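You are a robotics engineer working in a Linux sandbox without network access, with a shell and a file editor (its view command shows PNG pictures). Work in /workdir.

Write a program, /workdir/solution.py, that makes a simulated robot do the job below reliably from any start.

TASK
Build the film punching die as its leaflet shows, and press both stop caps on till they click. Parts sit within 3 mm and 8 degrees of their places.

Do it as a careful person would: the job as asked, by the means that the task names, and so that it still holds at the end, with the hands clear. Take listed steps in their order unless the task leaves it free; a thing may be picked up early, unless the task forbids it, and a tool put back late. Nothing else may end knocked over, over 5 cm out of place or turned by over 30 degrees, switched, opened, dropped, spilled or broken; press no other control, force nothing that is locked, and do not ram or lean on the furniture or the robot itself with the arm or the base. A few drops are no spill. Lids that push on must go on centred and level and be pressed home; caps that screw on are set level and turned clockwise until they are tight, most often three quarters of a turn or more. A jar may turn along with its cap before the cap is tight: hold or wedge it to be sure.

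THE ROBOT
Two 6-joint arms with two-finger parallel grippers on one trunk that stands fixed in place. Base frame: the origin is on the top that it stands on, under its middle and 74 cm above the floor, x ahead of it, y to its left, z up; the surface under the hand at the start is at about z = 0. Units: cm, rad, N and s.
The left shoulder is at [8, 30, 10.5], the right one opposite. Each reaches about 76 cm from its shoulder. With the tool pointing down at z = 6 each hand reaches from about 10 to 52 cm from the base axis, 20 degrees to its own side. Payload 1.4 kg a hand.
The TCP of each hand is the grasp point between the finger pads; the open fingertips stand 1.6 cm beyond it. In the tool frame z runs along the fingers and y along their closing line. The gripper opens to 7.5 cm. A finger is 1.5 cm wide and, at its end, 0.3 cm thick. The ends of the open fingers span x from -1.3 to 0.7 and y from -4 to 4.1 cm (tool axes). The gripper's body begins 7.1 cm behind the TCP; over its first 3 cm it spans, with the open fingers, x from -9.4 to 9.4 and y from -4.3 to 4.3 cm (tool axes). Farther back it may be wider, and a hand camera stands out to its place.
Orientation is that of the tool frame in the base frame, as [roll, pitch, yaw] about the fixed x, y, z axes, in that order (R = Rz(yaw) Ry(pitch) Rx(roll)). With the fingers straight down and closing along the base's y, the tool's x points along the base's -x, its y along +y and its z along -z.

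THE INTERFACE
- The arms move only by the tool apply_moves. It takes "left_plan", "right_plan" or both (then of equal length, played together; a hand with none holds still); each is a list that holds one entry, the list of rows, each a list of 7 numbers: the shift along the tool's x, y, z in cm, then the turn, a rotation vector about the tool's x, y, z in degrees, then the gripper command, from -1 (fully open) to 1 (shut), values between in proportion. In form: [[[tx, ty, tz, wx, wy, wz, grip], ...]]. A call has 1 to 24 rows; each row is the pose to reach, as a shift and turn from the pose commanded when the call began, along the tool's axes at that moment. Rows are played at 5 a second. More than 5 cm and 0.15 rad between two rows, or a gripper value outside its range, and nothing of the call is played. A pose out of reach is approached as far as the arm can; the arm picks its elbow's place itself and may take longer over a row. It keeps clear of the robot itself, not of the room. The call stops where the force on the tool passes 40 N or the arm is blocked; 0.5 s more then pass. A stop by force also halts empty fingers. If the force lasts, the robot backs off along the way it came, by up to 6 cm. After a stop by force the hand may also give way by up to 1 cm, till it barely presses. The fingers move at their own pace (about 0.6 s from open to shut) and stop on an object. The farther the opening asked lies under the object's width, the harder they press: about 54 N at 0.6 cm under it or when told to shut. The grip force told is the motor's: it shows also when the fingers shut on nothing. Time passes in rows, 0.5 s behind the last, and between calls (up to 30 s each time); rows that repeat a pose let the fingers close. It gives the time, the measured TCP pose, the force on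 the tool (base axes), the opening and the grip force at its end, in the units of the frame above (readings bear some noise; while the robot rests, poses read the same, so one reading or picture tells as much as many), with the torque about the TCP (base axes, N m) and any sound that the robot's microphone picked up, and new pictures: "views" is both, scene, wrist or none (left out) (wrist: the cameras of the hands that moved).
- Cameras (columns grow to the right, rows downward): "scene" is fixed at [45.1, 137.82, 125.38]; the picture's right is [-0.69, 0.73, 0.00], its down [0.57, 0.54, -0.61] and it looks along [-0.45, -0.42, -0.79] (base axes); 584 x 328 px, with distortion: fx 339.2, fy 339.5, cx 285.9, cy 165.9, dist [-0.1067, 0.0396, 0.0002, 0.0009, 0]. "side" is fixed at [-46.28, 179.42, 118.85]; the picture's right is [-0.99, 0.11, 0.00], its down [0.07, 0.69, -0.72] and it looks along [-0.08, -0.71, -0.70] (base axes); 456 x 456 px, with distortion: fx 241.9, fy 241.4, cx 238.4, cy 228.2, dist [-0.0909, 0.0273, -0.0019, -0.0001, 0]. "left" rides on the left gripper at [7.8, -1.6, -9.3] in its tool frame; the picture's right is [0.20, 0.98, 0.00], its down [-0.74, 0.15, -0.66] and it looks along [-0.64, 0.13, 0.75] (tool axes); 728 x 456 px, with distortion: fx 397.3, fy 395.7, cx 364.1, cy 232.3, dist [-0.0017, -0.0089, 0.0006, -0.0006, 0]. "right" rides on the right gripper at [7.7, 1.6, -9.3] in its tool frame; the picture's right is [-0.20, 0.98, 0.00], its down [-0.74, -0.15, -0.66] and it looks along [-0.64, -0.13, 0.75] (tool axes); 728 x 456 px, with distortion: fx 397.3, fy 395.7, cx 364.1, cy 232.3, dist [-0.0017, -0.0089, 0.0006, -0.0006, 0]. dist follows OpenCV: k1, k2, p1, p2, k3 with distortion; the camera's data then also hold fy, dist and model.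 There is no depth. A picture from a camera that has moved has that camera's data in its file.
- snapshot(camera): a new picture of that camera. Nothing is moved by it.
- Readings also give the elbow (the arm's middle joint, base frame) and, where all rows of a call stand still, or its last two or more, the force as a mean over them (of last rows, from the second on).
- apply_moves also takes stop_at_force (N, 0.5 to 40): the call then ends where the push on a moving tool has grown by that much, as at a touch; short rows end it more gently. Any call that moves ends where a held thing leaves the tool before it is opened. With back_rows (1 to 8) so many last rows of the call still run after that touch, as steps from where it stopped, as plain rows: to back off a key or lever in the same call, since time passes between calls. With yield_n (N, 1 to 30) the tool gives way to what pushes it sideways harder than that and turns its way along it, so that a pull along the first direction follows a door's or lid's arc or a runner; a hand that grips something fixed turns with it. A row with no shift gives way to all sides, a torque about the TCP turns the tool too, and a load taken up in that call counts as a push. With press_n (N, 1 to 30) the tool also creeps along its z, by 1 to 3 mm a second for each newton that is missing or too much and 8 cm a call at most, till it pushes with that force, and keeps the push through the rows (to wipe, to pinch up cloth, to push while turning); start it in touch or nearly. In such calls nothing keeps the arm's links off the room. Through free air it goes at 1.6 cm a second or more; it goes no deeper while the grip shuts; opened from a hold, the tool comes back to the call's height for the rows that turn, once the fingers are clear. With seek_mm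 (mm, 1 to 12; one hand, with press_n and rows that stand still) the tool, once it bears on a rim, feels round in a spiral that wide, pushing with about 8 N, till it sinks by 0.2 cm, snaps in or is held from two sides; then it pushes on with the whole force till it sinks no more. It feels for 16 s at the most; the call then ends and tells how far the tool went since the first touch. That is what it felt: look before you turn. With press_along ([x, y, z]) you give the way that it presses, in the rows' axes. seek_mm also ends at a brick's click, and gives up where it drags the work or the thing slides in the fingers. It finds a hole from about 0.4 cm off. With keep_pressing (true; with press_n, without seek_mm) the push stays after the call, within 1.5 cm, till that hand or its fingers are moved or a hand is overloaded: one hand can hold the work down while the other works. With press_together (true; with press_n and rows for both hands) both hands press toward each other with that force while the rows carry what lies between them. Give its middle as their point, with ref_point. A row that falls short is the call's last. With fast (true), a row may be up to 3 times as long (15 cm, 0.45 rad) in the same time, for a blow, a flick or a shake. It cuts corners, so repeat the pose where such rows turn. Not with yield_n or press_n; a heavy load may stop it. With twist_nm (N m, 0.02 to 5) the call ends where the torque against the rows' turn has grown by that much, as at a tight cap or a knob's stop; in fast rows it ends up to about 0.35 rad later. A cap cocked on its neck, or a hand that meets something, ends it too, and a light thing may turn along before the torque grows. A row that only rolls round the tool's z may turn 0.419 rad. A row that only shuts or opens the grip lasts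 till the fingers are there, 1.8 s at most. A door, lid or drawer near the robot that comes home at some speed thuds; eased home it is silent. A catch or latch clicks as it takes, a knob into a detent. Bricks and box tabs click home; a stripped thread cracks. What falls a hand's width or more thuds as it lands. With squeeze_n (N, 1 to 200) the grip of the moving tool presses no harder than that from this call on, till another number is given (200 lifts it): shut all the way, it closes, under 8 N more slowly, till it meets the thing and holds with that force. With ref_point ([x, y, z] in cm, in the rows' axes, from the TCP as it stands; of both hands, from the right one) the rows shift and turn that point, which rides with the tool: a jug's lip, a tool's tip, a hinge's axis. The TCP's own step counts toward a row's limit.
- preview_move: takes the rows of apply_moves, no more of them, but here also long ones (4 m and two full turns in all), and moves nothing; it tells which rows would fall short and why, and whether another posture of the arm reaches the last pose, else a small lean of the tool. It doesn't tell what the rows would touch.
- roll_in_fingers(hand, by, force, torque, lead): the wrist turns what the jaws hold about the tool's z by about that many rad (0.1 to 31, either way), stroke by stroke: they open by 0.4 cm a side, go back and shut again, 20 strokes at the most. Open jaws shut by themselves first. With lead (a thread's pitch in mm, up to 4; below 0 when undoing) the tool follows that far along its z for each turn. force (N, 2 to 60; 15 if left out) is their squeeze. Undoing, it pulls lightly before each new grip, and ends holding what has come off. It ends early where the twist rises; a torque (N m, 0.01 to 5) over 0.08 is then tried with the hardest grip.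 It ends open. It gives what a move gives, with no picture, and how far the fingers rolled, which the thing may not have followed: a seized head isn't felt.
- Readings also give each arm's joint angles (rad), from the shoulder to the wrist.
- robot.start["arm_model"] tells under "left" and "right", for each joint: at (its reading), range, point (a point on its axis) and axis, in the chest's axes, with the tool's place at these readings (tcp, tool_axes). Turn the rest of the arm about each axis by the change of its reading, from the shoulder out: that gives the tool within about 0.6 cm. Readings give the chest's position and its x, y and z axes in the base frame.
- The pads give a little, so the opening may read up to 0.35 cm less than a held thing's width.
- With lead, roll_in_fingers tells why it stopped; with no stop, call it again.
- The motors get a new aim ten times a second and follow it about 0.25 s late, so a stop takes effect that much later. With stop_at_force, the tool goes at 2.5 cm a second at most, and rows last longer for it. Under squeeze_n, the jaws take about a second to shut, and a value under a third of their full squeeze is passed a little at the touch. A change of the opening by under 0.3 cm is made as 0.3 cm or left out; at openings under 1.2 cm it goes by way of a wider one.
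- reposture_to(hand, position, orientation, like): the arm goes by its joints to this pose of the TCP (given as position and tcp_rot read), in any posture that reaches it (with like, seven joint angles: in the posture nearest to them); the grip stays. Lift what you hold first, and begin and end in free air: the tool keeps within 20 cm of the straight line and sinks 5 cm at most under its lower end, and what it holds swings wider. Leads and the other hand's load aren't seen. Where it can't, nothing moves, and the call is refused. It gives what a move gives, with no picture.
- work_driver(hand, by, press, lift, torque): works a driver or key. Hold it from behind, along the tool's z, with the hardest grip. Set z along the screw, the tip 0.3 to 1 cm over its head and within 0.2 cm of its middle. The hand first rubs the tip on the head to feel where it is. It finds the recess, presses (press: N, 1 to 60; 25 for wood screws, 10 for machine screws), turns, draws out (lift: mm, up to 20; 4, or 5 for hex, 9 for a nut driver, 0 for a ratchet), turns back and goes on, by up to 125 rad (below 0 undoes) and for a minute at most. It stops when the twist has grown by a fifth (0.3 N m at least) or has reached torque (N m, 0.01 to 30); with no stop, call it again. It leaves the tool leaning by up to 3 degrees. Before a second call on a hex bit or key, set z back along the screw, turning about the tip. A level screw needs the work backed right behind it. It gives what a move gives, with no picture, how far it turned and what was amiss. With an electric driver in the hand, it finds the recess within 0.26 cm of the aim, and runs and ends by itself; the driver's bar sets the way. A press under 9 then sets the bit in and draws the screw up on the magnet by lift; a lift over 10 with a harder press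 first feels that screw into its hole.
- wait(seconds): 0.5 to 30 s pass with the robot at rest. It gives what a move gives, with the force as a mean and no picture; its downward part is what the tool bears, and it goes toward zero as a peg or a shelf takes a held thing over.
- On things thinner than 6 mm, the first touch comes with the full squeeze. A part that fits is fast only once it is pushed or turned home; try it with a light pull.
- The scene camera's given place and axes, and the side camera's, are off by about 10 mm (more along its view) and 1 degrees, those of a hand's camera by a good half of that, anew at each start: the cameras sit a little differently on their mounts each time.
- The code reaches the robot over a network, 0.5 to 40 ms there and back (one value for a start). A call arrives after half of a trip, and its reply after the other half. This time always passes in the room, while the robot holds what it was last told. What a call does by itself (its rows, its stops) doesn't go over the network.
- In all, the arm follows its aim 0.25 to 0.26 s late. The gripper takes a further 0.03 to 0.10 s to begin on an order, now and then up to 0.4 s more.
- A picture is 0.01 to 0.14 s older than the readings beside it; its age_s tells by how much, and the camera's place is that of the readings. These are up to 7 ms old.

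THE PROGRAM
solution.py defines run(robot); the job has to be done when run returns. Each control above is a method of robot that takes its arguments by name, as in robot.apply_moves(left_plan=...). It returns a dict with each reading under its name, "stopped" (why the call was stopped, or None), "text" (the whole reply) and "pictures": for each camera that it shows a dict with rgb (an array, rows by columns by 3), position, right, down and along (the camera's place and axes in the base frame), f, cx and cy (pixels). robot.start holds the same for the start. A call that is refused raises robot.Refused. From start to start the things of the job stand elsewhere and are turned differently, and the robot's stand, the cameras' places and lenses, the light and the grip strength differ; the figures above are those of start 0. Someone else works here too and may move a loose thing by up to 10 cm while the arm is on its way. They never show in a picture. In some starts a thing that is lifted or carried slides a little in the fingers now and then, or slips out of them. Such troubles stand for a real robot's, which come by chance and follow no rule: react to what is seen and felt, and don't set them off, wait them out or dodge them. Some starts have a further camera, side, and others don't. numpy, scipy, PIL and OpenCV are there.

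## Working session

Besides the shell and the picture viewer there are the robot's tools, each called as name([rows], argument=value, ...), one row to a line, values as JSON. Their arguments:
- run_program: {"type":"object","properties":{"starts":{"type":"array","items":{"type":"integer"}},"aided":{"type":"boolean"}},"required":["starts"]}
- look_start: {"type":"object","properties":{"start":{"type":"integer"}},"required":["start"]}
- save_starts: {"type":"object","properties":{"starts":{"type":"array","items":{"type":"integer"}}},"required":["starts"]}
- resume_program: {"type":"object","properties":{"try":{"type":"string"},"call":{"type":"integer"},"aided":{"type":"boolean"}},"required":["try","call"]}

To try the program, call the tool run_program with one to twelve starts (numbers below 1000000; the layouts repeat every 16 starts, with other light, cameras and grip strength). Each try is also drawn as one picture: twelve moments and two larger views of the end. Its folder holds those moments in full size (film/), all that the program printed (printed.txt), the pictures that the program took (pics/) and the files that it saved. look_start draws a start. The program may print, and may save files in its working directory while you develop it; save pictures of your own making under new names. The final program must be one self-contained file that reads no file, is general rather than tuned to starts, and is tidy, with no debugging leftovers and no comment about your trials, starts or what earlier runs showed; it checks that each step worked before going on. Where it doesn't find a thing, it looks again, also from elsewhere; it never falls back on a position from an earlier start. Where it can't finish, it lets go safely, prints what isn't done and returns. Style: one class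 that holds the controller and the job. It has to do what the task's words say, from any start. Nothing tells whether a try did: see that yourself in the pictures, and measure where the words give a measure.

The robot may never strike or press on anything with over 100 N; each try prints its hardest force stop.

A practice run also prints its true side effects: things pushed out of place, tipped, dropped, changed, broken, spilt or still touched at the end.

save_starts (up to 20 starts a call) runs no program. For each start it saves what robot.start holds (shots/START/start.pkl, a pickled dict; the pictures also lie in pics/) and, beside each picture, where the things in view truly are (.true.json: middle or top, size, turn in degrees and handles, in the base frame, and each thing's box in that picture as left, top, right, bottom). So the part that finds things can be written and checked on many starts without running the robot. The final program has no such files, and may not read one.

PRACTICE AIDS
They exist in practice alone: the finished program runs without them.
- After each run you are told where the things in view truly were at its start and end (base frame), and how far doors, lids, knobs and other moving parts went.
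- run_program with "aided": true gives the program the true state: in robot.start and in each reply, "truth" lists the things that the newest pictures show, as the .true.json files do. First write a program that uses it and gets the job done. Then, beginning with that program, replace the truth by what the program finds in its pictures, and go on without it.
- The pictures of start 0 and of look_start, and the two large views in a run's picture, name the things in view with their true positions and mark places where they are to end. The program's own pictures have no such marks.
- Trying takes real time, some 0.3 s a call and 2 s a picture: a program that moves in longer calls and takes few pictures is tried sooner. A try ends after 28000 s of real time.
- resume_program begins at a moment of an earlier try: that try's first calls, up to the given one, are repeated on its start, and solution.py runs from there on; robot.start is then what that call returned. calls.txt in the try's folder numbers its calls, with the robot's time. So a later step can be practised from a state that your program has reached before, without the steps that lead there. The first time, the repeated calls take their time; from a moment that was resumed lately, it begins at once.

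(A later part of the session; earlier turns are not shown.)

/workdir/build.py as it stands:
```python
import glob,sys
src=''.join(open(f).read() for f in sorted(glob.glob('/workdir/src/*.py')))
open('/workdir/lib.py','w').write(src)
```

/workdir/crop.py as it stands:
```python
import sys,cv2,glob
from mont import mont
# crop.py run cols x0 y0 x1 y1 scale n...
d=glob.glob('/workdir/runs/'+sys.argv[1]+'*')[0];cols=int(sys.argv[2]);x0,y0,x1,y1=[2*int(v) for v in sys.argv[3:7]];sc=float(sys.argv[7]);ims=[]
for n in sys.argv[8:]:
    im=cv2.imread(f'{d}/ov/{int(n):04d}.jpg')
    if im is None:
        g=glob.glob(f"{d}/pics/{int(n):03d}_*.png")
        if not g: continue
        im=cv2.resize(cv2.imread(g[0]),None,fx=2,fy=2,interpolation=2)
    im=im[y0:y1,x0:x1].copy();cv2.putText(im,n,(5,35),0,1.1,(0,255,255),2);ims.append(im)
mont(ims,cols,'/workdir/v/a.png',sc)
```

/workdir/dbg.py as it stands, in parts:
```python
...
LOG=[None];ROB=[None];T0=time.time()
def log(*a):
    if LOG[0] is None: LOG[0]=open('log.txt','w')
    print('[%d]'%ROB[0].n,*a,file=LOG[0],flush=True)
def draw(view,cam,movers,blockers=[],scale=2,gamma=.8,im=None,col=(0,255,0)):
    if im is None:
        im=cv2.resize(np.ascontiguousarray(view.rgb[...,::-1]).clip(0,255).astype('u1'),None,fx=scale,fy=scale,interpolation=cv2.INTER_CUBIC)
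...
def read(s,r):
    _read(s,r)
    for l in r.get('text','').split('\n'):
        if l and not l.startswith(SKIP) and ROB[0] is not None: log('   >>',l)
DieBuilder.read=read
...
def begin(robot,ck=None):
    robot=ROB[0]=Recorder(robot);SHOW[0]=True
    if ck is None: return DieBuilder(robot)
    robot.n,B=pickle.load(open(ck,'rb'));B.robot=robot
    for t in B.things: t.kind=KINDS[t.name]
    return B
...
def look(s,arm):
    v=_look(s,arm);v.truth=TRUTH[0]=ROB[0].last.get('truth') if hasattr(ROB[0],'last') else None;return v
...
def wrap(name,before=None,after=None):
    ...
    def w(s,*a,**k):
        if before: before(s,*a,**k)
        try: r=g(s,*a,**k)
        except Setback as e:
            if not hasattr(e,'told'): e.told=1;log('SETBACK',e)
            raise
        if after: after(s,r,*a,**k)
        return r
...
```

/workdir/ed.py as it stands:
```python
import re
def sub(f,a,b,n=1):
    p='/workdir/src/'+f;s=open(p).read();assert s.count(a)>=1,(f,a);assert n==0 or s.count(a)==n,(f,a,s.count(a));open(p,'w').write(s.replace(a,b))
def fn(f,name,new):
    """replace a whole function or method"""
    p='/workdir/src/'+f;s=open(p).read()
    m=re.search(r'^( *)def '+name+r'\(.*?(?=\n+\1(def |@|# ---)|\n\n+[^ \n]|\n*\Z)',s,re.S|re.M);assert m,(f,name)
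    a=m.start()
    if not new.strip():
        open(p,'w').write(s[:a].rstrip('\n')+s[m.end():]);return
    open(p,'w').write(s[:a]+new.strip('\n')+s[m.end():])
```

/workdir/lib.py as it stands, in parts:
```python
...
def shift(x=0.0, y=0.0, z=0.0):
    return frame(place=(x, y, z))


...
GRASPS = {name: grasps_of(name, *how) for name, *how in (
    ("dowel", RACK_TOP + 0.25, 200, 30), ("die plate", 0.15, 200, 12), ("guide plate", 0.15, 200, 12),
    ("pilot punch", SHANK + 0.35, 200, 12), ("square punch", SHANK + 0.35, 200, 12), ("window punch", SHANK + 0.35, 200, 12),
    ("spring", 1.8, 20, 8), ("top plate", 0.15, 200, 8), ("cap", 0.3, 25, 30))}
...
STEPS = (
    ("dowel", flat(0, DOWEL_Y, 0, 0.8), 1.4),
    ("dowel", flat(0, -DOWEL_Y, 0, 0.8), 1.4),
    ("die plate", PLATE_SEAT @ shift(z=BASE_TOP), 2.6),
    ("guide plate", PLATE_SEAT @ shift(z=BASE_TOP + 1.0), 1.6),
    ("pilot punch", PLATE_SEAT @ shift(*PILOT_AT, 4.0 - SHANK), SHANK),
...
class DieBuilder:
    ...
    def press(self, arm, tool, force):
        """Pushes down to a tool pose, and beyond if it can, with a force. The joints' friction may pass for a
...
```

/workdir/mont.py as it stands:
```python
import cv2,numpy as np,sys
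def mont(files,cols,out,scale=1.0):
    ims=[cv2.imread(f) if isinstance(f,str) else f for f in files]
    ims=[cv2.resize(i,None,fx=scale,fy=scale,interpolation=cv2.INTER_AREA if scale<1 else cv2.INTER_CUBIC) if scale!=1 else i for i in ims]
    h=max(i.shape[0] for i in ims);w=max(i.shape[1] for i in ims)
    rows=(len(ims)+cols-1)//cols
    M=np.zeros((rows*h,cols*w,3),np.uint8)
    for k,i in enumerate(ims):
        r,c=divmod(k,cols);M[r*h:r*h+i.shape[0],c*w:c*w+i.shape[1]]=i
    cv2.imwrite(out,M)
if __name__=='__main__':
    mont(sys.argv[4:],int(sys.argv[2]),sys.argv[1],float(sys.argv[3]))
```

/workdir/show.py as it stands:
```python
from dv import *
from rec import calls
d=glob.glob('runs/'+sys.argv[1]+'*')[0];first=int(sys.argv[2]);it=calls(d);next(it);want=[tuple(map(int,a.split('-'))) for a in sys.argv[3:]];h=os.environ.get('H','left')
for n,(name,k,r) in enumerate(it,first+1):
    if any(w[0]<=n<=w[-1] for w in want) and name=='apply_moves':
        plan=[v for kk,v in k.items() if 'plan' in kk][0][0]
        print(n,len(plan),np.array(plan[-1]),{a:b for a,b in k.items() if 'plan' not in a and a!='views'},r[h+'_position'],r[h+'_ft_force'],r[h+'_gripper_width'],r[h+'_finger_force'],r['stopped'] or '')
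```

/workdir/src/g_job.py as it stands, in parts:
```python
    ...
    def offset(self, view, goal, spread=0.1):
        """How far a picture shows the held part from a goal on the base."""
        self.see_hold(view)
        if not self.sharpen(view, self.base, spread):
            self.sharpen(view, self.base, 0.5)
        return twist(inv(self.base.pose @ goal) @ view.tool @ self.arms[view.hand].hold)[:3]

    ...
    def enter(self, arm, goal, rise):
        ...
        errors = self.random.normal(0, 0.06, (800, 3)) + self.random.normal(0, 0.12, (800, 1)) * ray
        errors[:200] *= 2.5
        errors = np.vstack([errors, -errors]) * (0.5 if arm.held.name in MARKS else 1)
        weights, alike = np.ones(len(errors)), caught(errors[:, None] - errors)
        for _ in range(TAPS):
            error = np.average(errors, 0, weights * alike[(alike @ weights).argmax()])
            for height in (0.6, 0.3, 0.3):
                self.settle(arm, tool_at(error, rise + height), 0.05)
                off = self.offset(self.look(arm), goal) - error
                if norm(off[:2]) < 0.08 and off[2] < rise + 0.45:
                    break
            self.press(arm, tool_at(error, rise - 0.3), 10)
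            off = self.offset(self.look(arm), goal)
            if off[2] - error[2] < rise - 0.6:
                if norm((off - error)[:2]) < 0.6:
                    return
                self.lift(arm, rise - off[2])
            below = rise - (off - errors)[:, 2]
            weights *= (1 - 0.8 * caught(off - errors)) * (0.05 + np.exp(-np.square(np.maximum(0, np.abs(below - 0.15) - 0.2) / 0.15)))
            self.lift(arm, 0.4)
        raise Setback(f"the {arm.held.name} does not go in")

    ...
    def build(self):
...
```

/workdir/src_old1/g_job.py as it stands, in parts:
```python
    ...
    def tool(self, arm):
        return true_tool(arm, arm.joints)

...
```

View /workdir/runs/019_start1/film.png

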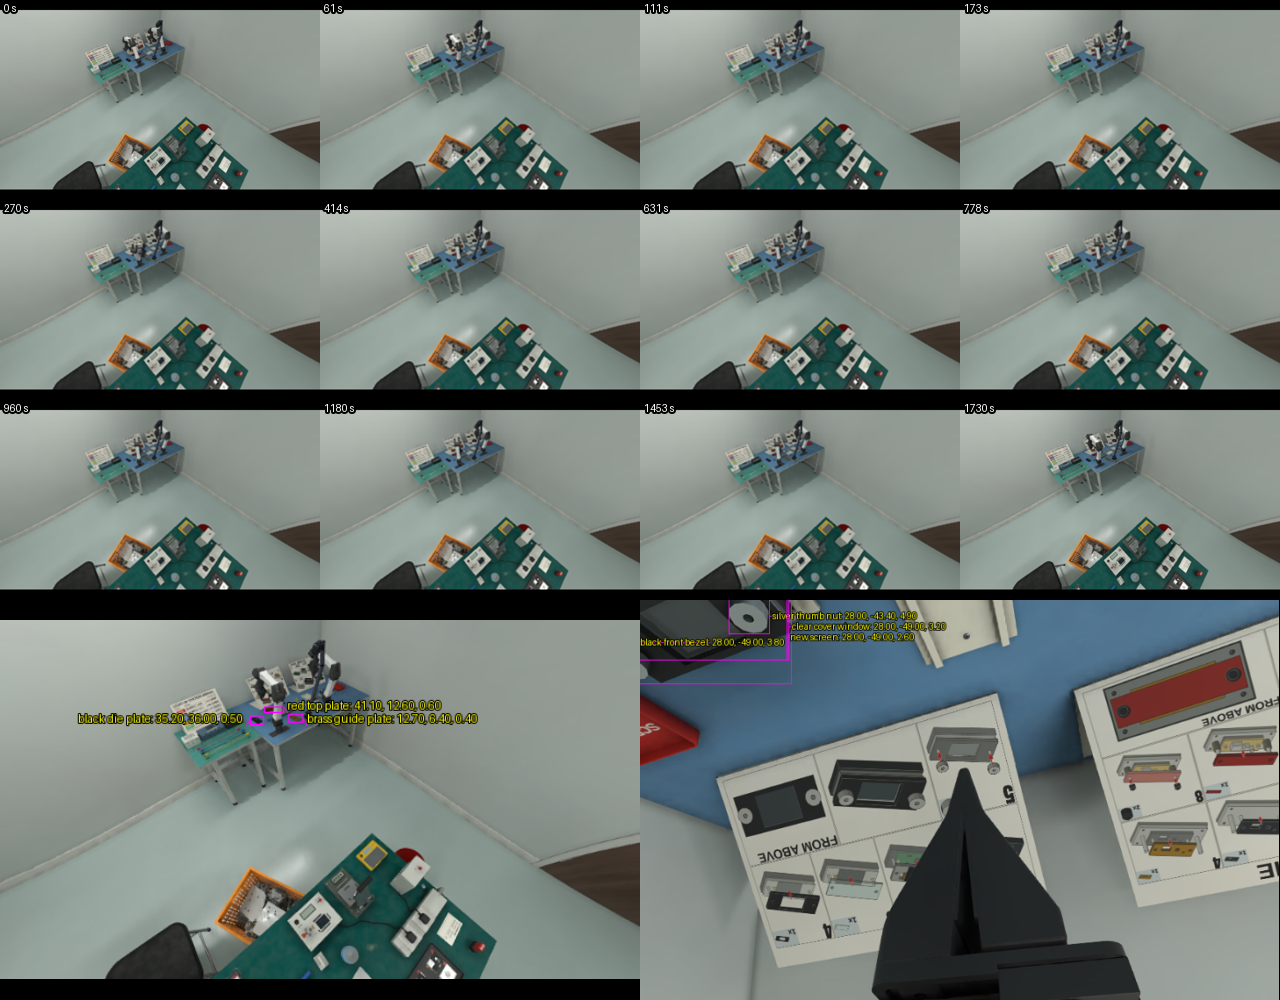

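```bash
cd /workdir && python3 - <<'EOF'
from ed import *
sub('g_job.py','''            off = self.offset(self.look(arm), goal)
            if off[2] - error[2] < rise - 0.6:
''','''            off = self.offset(self.look(arm), goal)
            if 0.3 < rise - (off - error)[2] < 0.6:
                self.press(arm, shift(z=-0.3) @ self.tool(arm), GRASPS[arm.held.name].push)
                off = self.offset(self.look(arm), goal)
            if rise - (off - error)[2] > 0.6:
''')
p='/workdir/dbg.py';s=open(p).read()
s=s.replace("""    print('[%d]'%ROB[0].n,*a,file=LOG[0],flush=True)""","""    print('[%d]'%ROB[0].n,*a,file=LOG[0],flush=True)
class Abort(BaseException): pass
NSET=[0,4]""")
s=s.replace("e.told=1;log('SETBACK',e)","""
                e.told=1;log('SETBACK',e);NSET[0]+=1
                if NSET[0]>=NSET[1]: raise Abort()""")
s=s.replace("if not hasattr(e,'told'): \n","if not hasattr(e,'told'):\n")
s=s.replace("log('   >>',l)","log('   >>',l.split('; the commanded')[0].replace('the force on the tool changed by as much as was asked','force'))")
s+='''
def go(robot,ck=None,first=0,most=4):
    NSET[1]=most;B=begin(robot,ck)
    if ck:
        B.take_stock=lambda:None;lib.STEPS=STEPS[first:]
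    try: B.build()
    except Abort: print('aborted')
    log('END t=%.0f real %.0f'%(ROB[0].time,time.time()-T0))
'''
open(p,'w').write(s)
EOF
cat > solution.py <<'EOF'
import sys; sys.path.insert(0,'/workdir')
from dbg import *
def run(robot):
    go(robot)
EOF
cat > lg <<'EOF'
#!/bin/bash
# lg RUN [pattern to drop]
grep -v -E "   fit|>> stopped.*: force|CHECKPOINT${2:+|$2}" runs/$1*/log.txt -h | cut -c1-${W:-170}
EOF
chmod +x lg; python3 build.py && python3 -c "import dbg"; tail -1 runs/019_start1/log.txt; grep -E "STEP|SETBACK|PICKED|PLAN|SEARCH|ASIDE" runs/019_start1/log.txt
```

```text
[1668] SETBACK the dowel does not go in
[30] STEP 0 dowel t=61 real 57
[32] PLAN dowel [24.83 -6.4 ] left cost 3.9 pitch -0.00 grasp 91 133 
[51] PICKED width 0.67 hold (0.05 0.04 -0.17|0.0 -0.1 0.0)
[224] SETBACK the dowel does not go in
[227] PUT ASIDE
[241] PLAN dowel [13.53 15.86] left cost 2.1 pitch -0.00 grasp 105 140 
[258] PICKED width 0.67 hold (0.10 0.05 -0.03|0.0 0.1 0.0)
[436] SETBACK the dowel does not go in
[438] PUT ASIDE
[453] PLAN dowel [23.96 40.  ] left cost 2.4 pitch -0.00 grasp 70 140 
[472] PICKED width 0.67 hold (0.02 0.04 -0.06|0.0 -0.1 0.0)
[657] SETBACK the dowel does not go in
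[660] PUT ASIDE
[677] PLAN dowel [ 24.95 -11.13] left cost 5.4 pitch -0.00 grasp 21 140 
[695] PICKED width 0.64 hold (0.08 0.05 0.63|0.1 -0.0 0.0)
[857] SETBACK the dowel does not go in
[860] PUT ASIDE
[873] PLAN dowel [14.06 14.85] left cost 2.5 pitch -0.00 grasp 14 140 
[891] PICKED width 0.67 hold (0.14 0.05 0.05|0.0 0.2 0.0)
[1058] SETBACK the dowel does not go in
[1060] PUT ASIDE
[1075] PLAN dowel [24.06 36.47] left cost 2.3 pitch -0.00 grasp 161 140 
[1092] PICKED width 0.67 hold (0.02 0.04 -0.00|0.0 0.1 0.0)
[1258] SETBACK the dowel does not go in
[1260] PUT ASIDE
[1275] PLAN dowel [34.32 30.21] left cost 2.6 pitch -0.00 grasp 35 140 
[1294] PICKED width 0.67 hold (0.01 0.05 -0.01|0.0 -0.0 0.0)
[1462] SETBACK the dowel does not go in
[1464] PUT ASIDE
[1477] PLAN dowel [24.02 41.68] left cost 2.8 pitch -0.00 grasp 35 140 
[1495] PICKED width 0.67 hold (0.01 0.05 -0.00|-0.0 0.2 0.0)
[1668] SETBACK the dowel does not go in
```

run_program(starts=[1], aided=true)

```text
start 1: the program crashed; ended at 926 s after 688 calls; force stops 0; side effects: pd top is still touched; pd cap1 is still touched; picture: runs/020_start1/film.png
truly, at the start (base frame, cm): black die plate middle [35.2, 36.0, 0.5], turned 3.0 degrees; brass guide plate middle [12.7, 6.4, 0.4], turned -174.0 degrees; red top plate middle [41.1, 12.6, 0.6], turned 70.0 degrees; window punch middle [25.7, 27.8, 1.7], turned 27.0 degrees; square punch middle [16.4, -5.9, 1.7], turned 11.0 degrees; yellow die spring middle [36.4, -3.6, 1.9], turned 118.0 degrees; yellow die spring middle [36.2, -14.5, 1.9], turned 96.0 degrees; black stop cap middle [41.9, -2.4, 0.9], turned -146.0 degrees; black stop cap middle [14.8, -13.5, 0.9], turned -162.0 degrees; cracked screen middle [25.5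, -29.5, 1.6], turned -87.0 degrees; silver thumb nut middle [28.0, -43.4, 4.9], turned -90.0 degrees; black front bezel middle [28.0, -49.0, 3.8], turned -90.0 degrees; clear cover window middle [28.0, -49.0, 3.2], turned -90.0 degrees; new screen middle [28.0, -49.0, 2.6], turned -90.0 degrees; panel back case middle [28.0, -49.0, 2.9], turned -90.0 degrees; display leaflet middle [58.9, -49.0, 13.3], turned -90.0 degrees
truly, at the end (base frame, cm): black die plate middle [27.5, 10.5, 2.7], turned -90.0 degrees; brass guide plate middle [27.5, 10.5, 3.6], turned -90.0 degrees; red top plate middle [27.5, 10.5, 6.6], turned -90.0 degrees; window punch middle [26.8, 8.6, 4.2], turned -90.0 degrees; square punch middle [27.3, 11.8, 4.2], turned 90.0 degrees; yellow die spring middle [27.4, 18.3, 4.1], turned 179.0 degrees; yellow die spring middle [27.5, 2.8, 4.1], turned 127.0 degrees; black stop cap middle [27.5, 18.3, 8.2], turned 20.0 degrees; black stop cap middle [27.5, 2.7, 8.2], turned 79.0 degrees; punching die leaflet middle [60.2, 3.4, 13.3], turned -83.0 degrees; yellow plug middle [21.7, 53.5, 0.6], turned 180.0 degrees; blue plug middle [29.9, 54.3, 0.6], turned -180.0 degrees; cracked screen middle [25.5, -29.5, 1.6], turned -87.0 degrees; black plug middle [25.8, 55.5, 0.6], turned 180.0 degrees; green plug middle [17.6, 54.8, 0.6], turned 180.0 degrees; red plug middle [34.0, 56.3, 0.6], turned 180.0 degrees
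Trying again: the fingers do not get down beside the pilot punch.
Giving up: row 1 steps farther than a row can; nothing moved.
Traceback (most recent call last):
  File "solution.py", line 4, in run
    go(robot)
    ~~^^^^^^^
  File "/workdir/dbg.py", line 107, in go
    try: B.build()
         ~~~~~~~^^
  File "/workdir/lib.py", line 1460, in build
    self.go_up(arm, 3.0)
    ~~~~~~~~~~^^^^^^^^^^
  File "/workdir/dbg.py", line 74, in w
    try: r=g(s,*a,**k)
           ~^^^^^^^^^^
  File "/workdir/lib.py", line 849, in go_up
    self.lift(arm, rise)
    ~~~~~~~~~^^^^^^^^^^^
  File "/workdir/lib.py", line 827, in lift
    if self.play(arm, [arm.joints] + self.line(arm, arm.joints, aim, 0.6) + [aim]) and self.tool(arm)[2, 3] < tool[2, 3] - 0.2:
       ~~~~~~~~~^^^^^^^^^^^^^^^^^^^^^^^^^^^^^^^^^^^^^^^^^^^^^^^^^^^^^^^^^^^^^^^^^^
  File "/workdir/lib.py", line 762, in play
    self.read(self.robot.apply_moves(**{arm.hand + "_plan": self.rows(arm, arm.aim, part)}, views="none", **options))
              ~~~~~~~~~~~~~~~~~~~~~~^^^^^^^^^^^^^^^^^^^^^^^^^^^^^^^^^^^^^^^^^^^^^^^^^^^^^^^^^^^^^^^^^^^^^^^^^^^^^^^^
  File "/workdir/rec.py", line 11, in call
    if not isinstance(r,dict): raise r
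                               ^^^^^^^
  File "/workdir/rec.py", line 8, in call
    try: r=getattr(s._r,name)(**k)
           ~~~~~~~~~~~~~~~~~~^^^^^
Refused: row 1 steps farther than a row can; nothing moved
```

```bash
cd /workdir && ./lg 020
```

```text
[30] THINGS [('base', 'fixed', [28.0, 11.8]), ('guide plate', 'loose', [13.3, 7.3]), ('top plate', 'loose', [41.5, 14.3]), ('rack', 'fixed', [27.5, -8.8]), ('dowel', 'loo
[30] STEP 0 dowel t=60 real 46
[32] PLAN dowel [24.82 -6.42] left cost 3.9 pitch -0.00 grasp 91 133 
[43]   press 6 True dz 0.02 F [0.4 0.5 0. ]
[52] PICKED width 0.67 hold (0.03 0.05 -0.12|0.1 0.1 0.0)
[55]   offset [-0.19 -0.23  2.81] hold (0.02 0.05 -0.12|0.0 0.1 0.0) TRUE [27.7, 15.3, 5.6] yaw -1.0 tilt 1
[59]   offset [-0.02  0.02  2.01] hold (0.02 0.05 -0.12|0.0 0.1 0.0) TRUE [27.5, 15.5, 4.8] yaw -1.0 tilt 0
[63]   offset [-0.04 -0.05  1.68] hold (0.02 0.05 -0.12|0.0 0.2 0.0) TRUE [27.6, 15.5, 4.5] yaw -1.0 tilt 0
[65]   press 10 True dz -0.25 F [-2.3  2.2 -0.7]
[66]   offset [ 0.   -0.01  0.84] hold (0.02 0.05 -0.12|-0.0 0.1 0.0) TRUE [27.5, 15.5, 3.6] yaw -1.0 tilt 0
[68]   press 30 True dz -0.53 F [ 0.2 -1.4  2.9]
[69]   offset [ 0.   -0.03  0.02] hold (0.02 0.05 -0.12|-0.0 0.1 0.0) TRUE [27.5, 15.5, 2.8] yaw -1.0 tilt 0
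[69] ENTERED
[70]   press 30 True dz -0.04 F [-4.3  2.4  3.5]
[74] HEIGHT dowel -0.03 TRUE [27.5, 15.5, 2.8] yaw -1.0 tilt 1
[77] STEP 1 dowel t=134 real 104
[85] PLAN dowel [ 24.94 -11.23] left cost 5.1 pitch -0.00 grasp 84 21 
[96]   press 6 True dz -0.01 F [ 0.8 -1.4  0. ]
[103] PICKED width 0.64 hold (-0.02 0.05 0.10|-0.0 -0.1 -0.0)
[107]   offset [0.02 0.04 2.79] hold (-0.03 0.05 0.09|-0.0 -0.1 -0.0) TRUE [27.5, 5.5, 5.6] yaw 135.0 tilt 1
[111]   offset [ 0.05 -0.09  1.72] hold (-0.03 0.06 0.09|-0.0 -0.1 -0.0) TRUE [27.4, 5.5, 4.5] yaw 135.0 tilt 0
[114]   offset [-0.05  0.05  1.73] hold (-0.02 0.05 0.09|-0.0 -0.1 -0.0) TRUE [27.6, 5.5, 4.5] yaw 136.0 tilt 0
[117]   press 10 True dz -0.15 F [-1.1  1.6 -1.1]
[118]   offset [0.01 0.   0.94] hold (-0.02 0.06 0.09|-0.1 -0.1 -0.0) TRUE [27.5, 5.5, 3.7] yaw 135.0 tilt 0
[120]   press 30 True dz -0.73 F [-1.7  1.4  2.1]
[121]   offset [ 0.11  0.03 -0.03] hold (-0.04 0.06 0.08|-0.1 -0.1 -0.0) TRUE [27.5, 5.5, 2.8] yaw 135.0 tilt 2
[121] ENTERED
[122]   press 30 True dz -0.05 F [0.7 1.  4.5]
[126] HEIGHT dowel 0.07 TRUE [27.5, 5.5, 2.8] yaw 135.0 tilt 2
[129] STEP 2 die plate t=210 real 167
[133] PLAN die plate [34.93 37.67] left cost 3.1 pitch -0.00 grasp 0 0 
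[141]   press 6 True dz 0.07 F [-0.8 -0.4  0. ]
[150] PICKED width 5.59 hold (0.05 0.05 0.11|-0.0 0.1 -0.3)
[153]   offset [0.38 0.16 4.18] hold (0.04 0.04 0.12|-0.0 0.1 -0.3) TRUE [27.7, 10.0, 6.8] yaw -90.0 tilt 0
[157]   offset [-0.1   0.04  3.08] hold (0.05 0.04 0.11|-0.0 0.1 -0.2) TRUE [27.5, 10.4, 5.7] yaw -90.0 tilt 0
[161]   offset [-0.11 -0.01  2.73] hold (0.05 0.05 0.11|0.0 0.1 -0.2) TRUE [27.5, 10.4, 5.4] yaw -90.0 tilt 0
[165]   offset [0.03 0.04 3.  ] hold (0.05 0.05 0.11|0.0 0.1 -0.2) TRUE [27.5, 10.3, 5.6] yaw -90.0 tilt 0
[167]   press 10 True dz 0.40 F [ 3.8 -1.5  1.8]
[168]   offset [0.3  0.18 2.65] hold (0.03 0.05 0.12|-0.0 0.4 -0.1) TRUE [27.7, 10.2, 5.3] yaw -90.0 tilt 1
[173]   offset [ 0.11 -0.07  3.19] hold (0.03 0.05 0.12|-0.0 0.4 -0.2) TRUE [27.4, 10.2, 5.8] yaw -90.0 tilt 0
[177]   offset [-0.02 -0.04  2.87] hold (0.04 0.05 0.12|0.0 0.4 -0.1) TRUE [27.5, 10.4, 5.5] yaw -90.0 tilt 0
[180]   press 10 False dz -2.31 F [ 0.5 -1.4  5.3]
[181]   offset [-0.08 -0.02  0.04] hold (0.06 0.05 0.11|0.0 0.2 -0.2) TRUE [27.5, 10.5, 2.7] yaw -90.0 tilt 0
[181] ENTERED
[182]   press 12 True dz 0.07 F [ 1.7 -1.   0.9]
[185] HEIGHT die plate 0.0 TRUE [27.5, 10.5, 2.7] yaw -90.0 tilt 0
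[187] STEP 3 guide plate t=282 real 236
[191] PLAN guide plate [13.28  7.29] left cost 2.8 pitch -0.00 grasp 0 0 
[200]   press 6 True dz 0.04 F [-0.1  0.3  1.3]
[210] PICKED width 5.59 hold (-0.08 0.05 0.08|-0.0 0.1 0.2)
[213]   offset [-0.03  0.03  2.62] hold (-0.09 0.05 0.09|-0.0 0.1 0.1) TRUE [27.5, 10.3, 6.3] yaw -90.0 tilt 0
[217]   offset [0.01 0.09 2.17] hold (-0.09 0.05 0.09|-0.0 0.1 0.1) TRUE [27.6, 10.3, 5.9] yaw -89.0 tilt 0
[221]   offset [ 0.01 -0.1   1.76] hold (-0.09 0.05 0.09|-0.0 0.1 0.1) TRUE [27.4, 10.4, 5.5] yaw -90.0 tilt 0
[225]   offset [ 0.09 -0.01  2.01] hold (-0.09 0.05 0.09|-0.0 0.1 0.1) TRUE [27.5, 10.3, 5.8] yaw -90.0 tilt 0
[227]   press 10 True dz 0.09 F [-0.5 -0.5  0.9]
[228]   offset [0.1  0.03 1.42] hold (-0.09 0.05 0.09|-0.0 0.1 0.1) TRUE [27.6, 10.2, 5.2] yaw -90.0 tilt 0
[233]   offset [0.06 0.06 2.21] hold (-0.09 0.05 0.09|-0.0 0.1 0.1) TRUE [27.6, 10.3, 6.0] yaw -90.0 tilt 0
[237]   offset [ 0.08 -0.15  1.91] hold (-0.09 0.05 0.09|-0.0 0.1 0.1) TRUE [27.4, 10.4, 5.6] yaw -90.0 tilt 0
[241]   offset [ 0.09 -0.02  1.96] hold (-0.10 0.05 0.09|-0.0 0.1 0.1) TRUE [27.5, 10.3, 5.6] yaw -90.0 tilt 0
[243]   press 10 True dz 0.19 F [-0.8 -0.6 -0.3]
[244]   offset [0.09 0.01 1.5 ] hold (-0.08 0.05 0.08|0.0 -0.1 0.1) TRUE [27.5, 10.4, 5.2] yaw -90.0 tilt 0
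[250]   offset [0.06 0.1  2.29] hold (-0.08 0.05 0.09|0.0 -0.1 0.1) TRUE [27.6, 10.4, 5.9] yaw -90.0 tilt 0
[253]   offset [-0.08  0.07  1.86] hold (-0.08 0.05 0.09|0.0 -0.1 0.1) TRUE [27.6, 10.6, 5.6] yaw -90.0 tilt 1
[257]   offset [ 0.03 -0.07  1.75] hold (-0.08 0.05 0.09|0.0 -0.1 0.1) TRUE [27.5, 10.6, 5.6] yaw -90.0 tilt 0
[259]   press 10 True dz -1.56 F [ 0.5  0.7 -0.6]
[260]   offset [-0.09 -0.01  0.04] hold (-0.07 0.05 0.09|0.0 0.0 0.1) TRUE [27.5, 10.5, 3.6] yaw -90.0 tilt 0
[260] ENTERED
[261]   press 12 True dz 0.03 F [-0.4  1.2  1.1]
[264] HEIGHT guide plate 0.02 TRUE [27.5, 10.5, 3.6] yaw -90.0 tilt 0
[266] STEP 4 pilot punch t=369 real 315
[270] PLAN pilot punch [  8.95 -12.46] left cost 3.5 pitch -0.00 grasp 77 14 
[278]   press 6 True dz 1.00 F [ 1.   2.5 -0.9]
[278] SETBACK the fingers do not get down beside the pilot punch
[283] PLAN pilot punch [  8.83 -12.55] left cost 3.8 pitch -0.00 grasp 84 14 
[293]   press 6 True dz 0.70 F [ 0.   0.  -0.3]
[301] PICKED width 1.15 hold (-0.41 0.05 0.59|-0.0 -0.6 -0.0)
[304]   offset [-0.19 -0.04  2.88] hold (-0.42 0.06 0.59|-0.1 -0.6 -0.0) TRUE [28.5, 13.7, 7.1] yaw -21.0 tilt 0
[308]   offset [ 0.06 -0.02  1.96] hold (-0.42 0.05 0.59|-0.0 -0.6 -0.0) TRUE [28.3, 13.9, 6.2] yaw -21.0 tilt 1
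[312]   offset [ 0.1  -0.01  1.72] hold (-0.42 0.05 0.59|-0.0 -0.6 0.0) TRUE [28.3, 14.0, 5.9] yaw -21.0 tilt 0
[316]   offset [-0.07  0.03  1.82] hold (-0.42 0.07 0.59|-0.1 -0.6 -0.0) TRUE [28.3, 13.8, 6.0] yaw -22.0 tilt 0
[319]   press 10 True dz -1.27 F [ 2.4 -1.8  1.2]
[320]   offset [-0.01  0.01 -0.06] hold (-0.42 0.05 0.59|-0.0 -0.6 0.0) TRUE [28.4, 13.8, 4.2] yaw -22.0 tilt 0
[320] ENTERED
[321]   press 12 True dz -0.07 F [-3.9  1.5 -1.3]
[324] HEIGHT pilot punch -0.03 TRUE [28.3, 13.8, 4.2] yaw -22.0 tilt 0
[326] STEP 5 square punch t=450 real 382
[330] PLAN square punch [17.26 -4.83] left cost 3.4 pitch -0.00 grasp 14 0 
[340]   press 6 True dz 0.22 F [-0.4 -0.9  0. ]
[349] PICKED width 1.38 hold (0.13 -0.00 0.02|-0.0 0.0 0.0)
[352]   offset [-0.13 -0.27  3.  ] hold (0.11 0.01 0.00|-0.0 0.1 0.0) TRUE [27.5, 11.6, 7.0] yaw 90.0 tilt 0
[356]   offset [0.06 0.07 2.02] hold (0.10 -0.01 -0.00|0.0 0.0 -0.0) TRUE [27.2, 11.8, 6.0] yaw 90.0 tilt 0
[360]   offset [-0.01 -0.03  1.84] hold (0.10 0.01 -0.00|-0.0 0.0 -0.0) TRUE [27.3, 11.7, 5.9] yaw 90.0 tilt 1
[362]   press 10 True dz -1.05 F [ 0.3  0.1 -0.1]
[363]   offset [0.11 0.06 0.13] hold (0.10 -0.00 -0.00|-0.0 0.0 -0.0) TRUE [27.3, 11.8, 4.2] yaw 90.0 tilt 0
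[363] ENTERED
[364]   press 12 True dz 0.13 F [-0.2  0.1  0.5]
[367] HEIGHT square punch 0.04 TRUE [27.3, 11.8, 4.2] yaw 90.0 tilt 0
[369] STEP 6 window punch t=507 real 432
[373] PLAN window punch [25.74 29.21] left cost 2.1 pitch -0.00 grasp 0 0 
[381]   press 6 True dz 0.16 F [0.4 1.1 0. ]
[390] PICKED width 2.55 hold (-0.22 0.09 0.27|0.0 -0.1 -0.0)
[393]   offset [0.35 0.19 2.77] hold (-0.20 0.08 0.28|0.1 -0.3 0.0) TRUE [26.9, 8.4, 7.2] yaw -90.0 tilt 1
[397]   offset [-0.03 -0.07  1.93] hold (-0.20 0.08 0.28|0.1 -0.3 0.0) TRUE [26.7, 8.8, 6.4] yaw -90.0 tilt 0
[401]   offset [0.04 0.09 1.81] hold (-0.21 0.08 0.28|0.0 -0.3 0.0) TRUE [26.8, 8.7, 6.3] yaw -89.0 tilt 1
[405]   offset [-0.09  0.04  1.81] hold (-0.20 0.08 0.28|0.1 -0.3 0.0) TRUE [26.8, 8.8, 6.2] yaw -90.0 tilt 0
[407]   press 10 True dz 0.07 F [-0.1 -0.5 -0.5]
[408]   offset [ 0.1  -0.    1.19] hold (-0.20 0.08 0.28|0.0 -0.3 0.0) TRUE [26.7, 8.8, 5.7] yaw -90.0 tilt 1
[409]   press 12 True dz 0.29 F [ 0.   0.6 -0.2]
[410]   offset [ 0.1  -0.03  1.19] hold (-0.20 0.08 0.28|0.1 -0.3 0.0) TRUE [26.7, 8.8, 5.7] yaw -90.0 tilt 1
[415]   offset [-0.14 -0.02  2.18] hold (-0.20 0.08 0.28|0.1 -0.2 0.0) TRUE [26.7, 8.9, 6.6] yaw -90.0 tilt 1
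[419]   offset [-0.11 -0.01  1.65] hold (-0.20 0.10 0.28|0.0 -0.3 0.0) TRUE [26.7, 8.9, 6.1] yaw -89.0 tilt 0
[423]   offset [-0.06  0.07  1.82] hold (-0.21 0.08 0.28|0.1 -0.3 0.0) TRUE [26.8, 8.8, 6.2] yaw -89.0 tilt 1
[425]   press 10 True dz 0.05 F [-1.1  0.2  0.5]
[426]   offset [-0.06 -0.12  1.2 ] hold (-0.20 0.08 0.28|0.0 -0.3 0.1) TRUE [26.6, 8.9, 5.7] yaw -90.0 tilt 1
[431]   offset [-0.02  0.1   2.25] hold (-0.21 0.08 0.28|0.1 -0.3 0.0) TRUE [26.8, 8.8, 6.7] yaw -90.0 tilt 1
[435]   offset [-0.06 -0.01  1.55] hold (-0.20 0.08 0.28|0.1 -0.3 0.0) TRUE [26.7, 8.9, 6.0] yaw -90.0 tilt 0
[437]   press 10 True dz 0.02 F [ 0.  -1.3  1.1]
[438]   offset [-0.08  0.09  1.25] hold (-0.20 0.08 0.28|0.0 -0.3 0.0) TRUE [26.8, 8.8, 5.7] yaw -90.0 tilt 0
[443]   offset [0.07 0.04 2.04] hold (-0.21 0.08 0.28|0.1 -0.2 0.0) TRUE [26.8, 8.7, 6.5] yaw -90.0 tilt 1
[447]   offset [-0.01 -0.03  1.78] hold (-0.21 0.08 0.28|0.1 -0.2 0.0) TRUE [26.7, 8.8, 6.2] yaw -90.0 tilt 0
[449]   press 10 True dz -1.48 F [-3.6  2.8 -0.2]
[450]   offset [ 0.11 -0.02 -0.22] hold (-0.20 0.08 0.28|0.1 -0.2 -0.0) TRUE [26.7, 8.6, 4.2] yaw -90.0 tilt 1
[450] ENTERED
[451]   press 12 True dz -0.21 F [-0.1  1.3 -0.5]
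[454] HEIGHT window punch -0.07 TRUE [26.8, 8.6, 4.2] yaw -90.0 tilt 0
[456] STEP 7 spring t=606 real 534
[460] PLAN spring [37.22 -2.19] left cost 4.1 pitch -0.00 grasp 98 126 
[468]   press 6 True dz 0.89 F [ 0.9 -0.5 -0.3]
[477] PICKED width 2.07 hold (-0.71 0.07 1.08|-0.0 -0.0 0.0)
[480]   offset [-0.    0.03  7.5 ] hold (-0.70 0.09 1.08|-0.0 -0.0 -0.0) TRUE [27.4, 18.3, 11.5] yaw 179.0 tilt 0
[482]   offset [-0.01  0.    6.89] hold (-0.70 0.09 1.08|0.0 -0.0 -0.0) TRUE [27.5, 18.3, 10.9] yaw 179.0 tilt 0
[486]   offset [0.03 0.09 6.5 ] hold (-0.71 0.09 1.08|-0.0 -0.0 -0.0) TRUE [27.4, 18.4, 10.5] yaw 180.0 tilt 0
[489]   offset [ 0.04 -0.02  6.63] hold (-0.70 0.10 1.08|0.0 -0.0 -0.0) TRUE [27.5, 18.4, 10.7] yaw 179.0 tilt 1
[490]   press 10 False dz -2.68 F [-0.6  1.1 -0.8]
[491]   offset [-0.06 -0.02  3.31] hold (-0.70 0.08 1.08|0.0 0.0 -0.0) TRUE [27.5, 18.2, 7.4] yaw 179.0 tilt 0
[491] ENTERED
[494]   press 8 True dz 0.04 F [-0.5  0.8  0.4]
[497] HEIGHT spring 0.05 TRUE [27.4, 18.3, 4.1] yaw 179.0 tilt 0
[499] STEP 8 spring t=664 real 578
[508] PLAN spring [ 37.22 -13.02] right cost 5.4 pitch 0.17 grasp 128 142 
[519]   press 6 True dz 0.04 F [-1.5  0.5 -1.2]
[528] PICKED width 2.05 hold (0.13 -0.06 0.00|-0.0 -0.2 -0.0)
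[531]   offset [ 0.15 -0.08  7.17] hold (0.12 -0.05 -0.00|-0.0 -0.1 -0.0) TRUE [27.6, 2.8, 11.2] yaw 127.0 tilt 0
[535]   offset [ 0.06 -0.01  6.88] hold (0.13 -0.05 0.01|-0.0 -0.2 -0.0) TRUE [27.5, 2.8, 10.9] yaw 127.0 tilt 1
[539]   offset [0.03 0.   6.56] hold (0.15 -0.05 0.02|-0.0 -0.2 -0.0) TRUE [27.4, 2.8, 10.6] yaw 127.0 tilt 1
[540]   press 10 False dz -2.47 F [ 0.5 -0.5 -0.5]
[541]   offset [ 0.06 -0.03  3.55] hold (0.11 -0.05 -0.01|-0.0 -0.2 -0.0) TRUE [27.5, 2.8, 7.6] yaw 127.0 tilt 1
[541] ENTERED
[544]   press 8 True dz 0.02 F [-3.2 -3.7 -2.6]
[547] HEIGHT spring 0.09 TRUE [27.5, 2.7, 4.1] yaw 127.0 tilt 0
[549] STEP 9 top plate t=729 real 618
[553] PLAN top plate [41.57 14.29] left cost 3.2 pitch -0.00 grasp 0 0 
[562]   press 6 True dz 0.16 F [0.  0.1 0.2]
[572] PICKED width 4.76 hold (0.12 0.06 0.01|-0.0 0.1 0.1)
[576]   offset [ 0.05 -0.03  3.73] hold (0.12 0.05 -0.01|-0.0 0.2 0.1) TRUE [27.5, 10.4, 10.3] yaw -90.0 tilt 1
[580]   offset [-0.03  0.03  3.07] hold (0.11 0.05 -0.01|-0.0 0.2 0.1) TRUE [27.5, 10.4, 9.6] yaw -90.0 tilt 0
[584]   offset [ 0.   -0.01  2.82] hold (0.11 0.05 -0.00|-0.0 0.2 0.1) TRUE [27.5, 10.5, 9.3] yaw -90.0 tilt 0
[586]   press 10 True dz -2.08 F [-0.2  0.  -0.2]
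[587]   offset [-0.04  0.08  0.07] hold (0.09 0.06 0.01|0.0 0.1 0.1) TRUE [27.5, 10.5, 6.6] yaw -90.0 tilt 0
[587] ENTERED
[588]   press 8 True dz 0.08 F [ 1.1 -0.7  0.3]
[591] HEIGHT top plate 0.07 TRUE [27.5, 10.5, 6.6] yaw -90.0 tilt 0
[593] STEP 10 cap t=790 real 657
[597] PLAN cap [42.61 -0.86] left cost 4.8 pitch -0.00 grasp 98 7 
[606]   press 6 True dz 0.84 F [ 0.8 -0.5  1.1]
[615] PICKED width 1.89 hold (-0.59 0.01 0.83|0.0 0.0 0.0)
[619]   offset [0.11 0.06 2.49] hold (-0.60 0.02 0.82|0.1 0.0 -0.0) TRUE [27.6, 18.3, 10.5] yaw 21.0 tilt 1
[623]   offset [-0.03 -0.05  1.64] hold (-0.60 0.01 0.82|0.1 0.0 -0.0) TRUE [27.7, 18.3, 9.6] yaw 21.0 tilt 1
[625]   press 10 True dz -0.07 F [-2.3  1.  -0.1]
[626]   offset [ 0.09 -0.01  0.77] hold (-0.97 0.04 1.02|0.0 16.8 -0.0) TRUE [27.7, 18.4, 8.9] yaw 21.0 tilt 16
[627]    >> heard: snap
[628]   press 30 True dz -0.54 F [ 1.1 -0.7  6.3]
[629]   offset [ 0.06  0.02 -0.13] hold (-1.04 0.09 1.02|0.0 10.4 -0.0) TRUE [27.5, 18.3, 8.2] yaw 20.0 tilt 0
[629] ENTERED
[632]    >> heard: pop
[632]   press 30 True dz -1.09 F [-0.9  0.7  5.1]
[633]    >> heard: snap
[636] HEIGHT cap -0.01 TRUE [27.5, 18.3, 8.2] yaw 20.0 tilt 0
[638] STEP 11 cap t=862 real 709
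[643] PLAN cap [ 15.94 -12.51] right cost 4.1 pitch -0.00 grasp 28 140 
[653]   press 6 True dz 0.07 F [ 0.7  2.5 -0.6]
[662] PICKED width 1.91 hold (-0.14 -0.05 -0.07|0.0 -0.0 0.0)
[666]   offset [-0.2  -0.13  2.57] hold (-0.15 -0.06 -0.07|0.0 -0.0 0.0) TRUE [27.5, 3.0, 10.7] yaw 80.0 tilt 0
[670]   offset [0.04 0.15 1.65] hold (-0.14 -0.05 -0.07|0.0 -0.0 0.0) TRUE [27.6, 2.7, 9.8] yaw 79.0 tilt 1
[674]   offset [0.   0.18 1.42] hold (-0.14 -0.06 -0.07|0.0 -0.0 0.0) TRUE [27.6, 2.7, 9.6] yaw 79.0 tilt 1
[678]   offset [0.04 0.03 1.58] hold (-0.14 -0.06 -0.06|0.0 -0.0 0.0) TRUE [27.5, 2.7, 9.8] yaw 79.0 tilt 1
[682]   press 10 True dz -0.78 F [5.  4.3 1.6]
[683]   offset [0.04 0.04 0.11] hold (-0.14 -0.04 -0.07|0.0 -0.0 0.0) TRUE [27.5, 2.7, 8.3] yaw 79.0 tilt 1
[683] ENTERED
[684]    >> heard: snap
[684]   press 30 False dz -0.87 F [ 1.4 -4.9 28. ]
```

```bash
cd /workdir && grep -E "^\[(2(13|17|21|25|28|33|37|41|44|50|53|57|60))\]    fit" runs/020*/log.txt; python3 show.py 020 0 271-278 463-468 601-606 620-634; python3 crop.py 020 2 0 0 728 456 0.5 165 228 257 408
```

```text
[213]    fit guide plate (-0.02 0.05 -0.02|0.1 0.1 0.1) 0.97/169
[213]    fit base (0.04 -0.13 0.17|-0.1 -0.1 0.2) 0.87/34
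[217]    fit guide plate (-0.02 0.05 -0.02|0.0 0.0 0.1) 0.97/169
[217]    fit base (-0.11 -0.02 0.02|-0.0 0.0 -0.4) 0.82/35
[221]    fit guide plate (-0.02 0.05 -0.02|0.0 0.0 0.1) 0.97/169
[221]    fit base (-0.00 0.07 0.07|0.1 0.2 -0.3) 0.93/64
[225]    fit guide plate (-0.02 0.05 -0.02|0.1 0.1 0.1) 0.97/169
[225]    fit base (0.05 0.02 -0.03|0.0 0.0 0.1) 0.82/32
[228]    fit guide plate (-0.01 0.05 -0.03|0.0 0.1 0.1) 0.96/169
[228]    fit base (0.07 0.02 -0.02|0.2 0.1 0.1) 0.92/65
[233]    fit guide plate (-0.02 0.05 -0.02|0.0 0.1 0.1) 0.97/169
[233]    fit base (-0.11 -0.06 0.01|0.0 -0.2 0.1) 0.80/33
[237]    fit guide plate (-0.02 0.05 -0.03|0.1 0.1 0.1) 0.97/169
[237]    fit base (0.04 0.12 -0.07|0.1 -0.0 -0.1) 0.98/63
[241]    fit guide plate (-0.02 0.05 -0.02|0.0 0.1 0.1) 0.97/169
[241]    fit base (0.03 0.07 -0.05|0.0 0.1 0.2) 0.92/32
[244]    fit guide plate (-0.01 0.05 -0.04|0.1 -0.1 0.1) 0.97/169
[244]    fit base (0.06 0.03 0.02|0.2 -0.2 0.0) 0.95/65
[250]    fit guide plate (-0.01 0.05 -0.03|0.1 -0.2 0.1) 0.97/169
[250]    fit base (-0.06 0.01 0.01|-0.0 -0.0 -0.1) 0.90/34
[253]    fit guide plate (-0.01 0.05 -0.03|0.1 -0.2 0.1) 0.97/169
[253]    fit base (-0.06 -0.02 0.05|-0.0 0.0 -0.3) 0.86/34
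[257]    fit guide plate (-0.01 0.05 -0.03|0.1 -0.2 0.1) 0.97/169
[257]    fit base (0.00 0.07 0.13|0.1 -0.0 -0.2) 0.95/65
[260]    fit guide plate (-0.01 0.05 -0.04|0.1 -0.1 0.1) 0.91/168
[260]    fit base (-0.02 -0.21 -0.27|-0.5 -0.0 0.5) 0.93/84
271 24 [-26.13 -17.35   4.39   7.48  -5.67 104.53   0.23] {} [7.74, -12.2, 14.01] [1.4, 9.1, -4.1] 2.88 0.1 
272 1 [0.   0.   0.   0.   0.   0.   0.23] {} [7.75, -12.2, 14.03] [0.4, 3.2, -1.4] 2.88 0.0 
273 9 [ 0.07 -0.15  7.79  2.24 -1.34 -0.21  0.23] {} [7.16, -12.39, 6.4] [1.4, -1.5, 0.7] 2.88 0.1 
275 4 [ 0.13 -0.01  1.2   0.03 -0.14 -0.15  0.23] {'stop_at_force': 15} [7.16, -12.43, 5.33] [0.5, 0.1, 0.2] 2.88 0.0 
277 7 [ 0.28 -0.08  2.93  0.11 -0.29 -0.15  0.23] {'stop_at_force': 15} [7.15, -12.37, 2.29] [0.3, 1.3, 0.3] 2.88 0.0 
278 17 [ 0.34 -0.    3.11  0.03 -0.01 -0.03  0.23] {'stop_at_force': 6} [7.24, -12.31, 2.39] [1.0, 2.5, -0.9] 2.88 0.1 stopped in row 1 (left hand): the force on the tool changed by as much as was asked; the commanded pose now lies on the row's line, as far along as the tool got
464 3 [ 0.09  0.04  0.92  0.28 -0.31  0.01  0.01] {'stop_at_force': 15} [36.05, -3.01, 5.59] [-0.1, -0.5, 1.4] 3.75 0.1 
466 8 [ 0.27 -0.03  3.2   0.3  -0.04 -0.04  0.01] {'stop_at_force': 15} [36.0, -2.94, 2.35] [-0.5, -0.5, 0.2] 3.75 0.0 
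467 17 [ 0.27  0.09  3.17 -0.26 -0.04  0.02  0.01] {'stop_at_force': 6} [36.01, -2.97, 2.16] [-0.8, 0.0, 0.1] 3.75 0.0 stopped in row 2 (left hand): the force on the tool changed by as much as was asked; the commanded pose now lies on the row's line, as far along as the tool got
468 16 [ 0.21  0.07  2.98 -0.38 -0.04 -0.04  0.01] {'stop_at_force': 6} [36.01, -3.0, 2.28] [0.9, -0.5, -0.3] 3.75 0.0 stopped in row 2 (left hand): the force on the tool changed by as much as was asked; the commanded pose now lies on the row's line, as far along as the tool got
601 8 [ 0.58 -0.07  2.99 -0.03 -0.    0.05  0.04] {'stop_at_force': 15} [41.57, -1.82, 3.24] [0.7, -0.6, 0.4] 3.56 0.1 
602 2 [-0.02 -0.04 -0.26 -0.31  0.11  0.05  0.04] {'stop_at_force': 15} [41.55, -1.73, 3.04] [2.4, -2.7, -0.3] 3.56 0.2 
604 3 [-0.03  0.04  0.64 -0.19  0.36 -0.07  0.04] {'stop_at_force': 15} [41.51, -1.84, 2.53] [2.5, -2.5, 0.8] 3.56 0.2 
605 18 [ 0.26 -0.05  3.32  0.03  0.24 -0.24  0.04] {'stop_at_force': 6} [41.55, -1.88, 2.27] [1.2, -0.2, -0.3] 3.56 0.0 stopped in row 3 (left hand): the force on the tool changed by as much as was asked; the commanded pose now lies on the row's line, as far along as the tool got
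606 17 [ 0.24 -0.12  3.06  0.2   0.24 -0.24  0.04] {'stop_at_force': 6} [41.59, -1.84, 2.25] [0.8, -0.5, 1.1] 3.56 0.1 stopped in row 2 (left hand): the force on the tool changed by as much as was asked; the commanded pose now lies on the row's line, as far along as the tool got
620 3 [-0.16  0.01  0.69 -0.68  0.21 -0.27  1.  ] {'stop_at_force': 15} [26.95, 17.9, 11.88] [-3.4, 0.1, -0.4] 1.89 22.1 
621 2 [-0.05  0.02 -0.08 -0.19 -0.17  0.27  1.  ] {'stop_at_force': 15} [27.0, 17.91, 11.77] [-1.5, 0.6, -1.0] 1.89 21.8 
622 2 [ 0.01  0.02 -0.19  0.33 -0.18  0.04  1.  ] {'stop_at_force': 15} [27.0, 17.98, 11.82] [0.6, -0.4, -0.1] 1.89 21.9 
624 20 [-0.16  0.12  3.75  0.1  -0.18  0.16  1.  ] {'stop_at_force': 10} [27.12, 18.0, 11.0] [0.3, 0.0, 1.5] 1.89 22.1 stopped in row 11 (left hand): the force on the tool changed by as much as was asked; the commanded pose now lies on the row's line, as far along as the tool got
625 16 [ 0.07  0.14  2.93 -0.4   0.62  0.07  1.  ] {'stop_at_force': 10} [27.06, 17.98, 11.01] [-2.3, 1.0, -0.1] 1.89 22.1 stopped in row 6 (left hand): the force on the tool changed by as much as was asked; the commanded pose now lies on the row's line, as far along as the tool got
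627 23 [-0.26  0.36  7.32 -0.03  0.03 -0.    1.  ] {'stop_at_force': 30} [26.68, 17.93, 10.18] [0.1, 1.3, 4.7] 1.89 22.6 stopped in row 17 (left hand): the force on the tool changed by as much as was asked; the commanded pose now lies on the row's line, as far along as the tool got
628 23 [-0.52  0.45  6.48 -1.79  0.81 -0.45  1.  ] {'stop_at_force': 30} [26.7, 18.01, 10.2] [1.1, -0.7, 6.3] 1.89 22.0 stopped in row 15 (left hand): the force on the tool changed by as much as was asked; the commanded pose now lies on the row's line, as far along as the tool got
630 23 [ 0.32  0.61  7.15 -3.11 -7.61  0.71  1.  ] {'stop_at_force': 30} [26.56, 17.99, 9.27] [-3.1, -0.8, -2.6] 1.96 26.0 stopped in row 15 (left hand): the force on the tool changed by as much as was asked; the commanded pose now lies on the row's line, as far along as the tool got
631 23 [ 0.85  0.52  6.17 -3.41 -1.57  0.06  1.  ] {'stop_at_force': 30} [26.51, 17.96, 8.96] [-1.1, -0.8, 3.5] 1.96 26.2 stopped in row 17 (left hand): the force on the tool changed by as much as was asked; the commanded pose now lies on the row's line, as far along as the tool got
632 23 [ 1.01  0.46  5.84 -3.06  0.83  0.    1.  ] {'stop_at_force': 30} [26.43, 17.92, 9.0] [-0.9, 0.7, 5.1] 1.96 25.7 stopped in row 16 (left hand): the force on the tool changed by as much as was asked; the commanded pose now lies on the row's line, as far along as the tool got
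633 4 [0.   0.   0.   0.   0.   0.   0.28] {} [26.54, 17.72, 9.04] [-0.8, 0.1, 2.9] 2.74 0.0 
634 6 [-0.41 -0.46 -2.27  0.67  0.1  -0.13  0.28] {} [26.31, 17.75, 10.72] [-0.3, 1.1, -0.9] 2.76 0.1 
```

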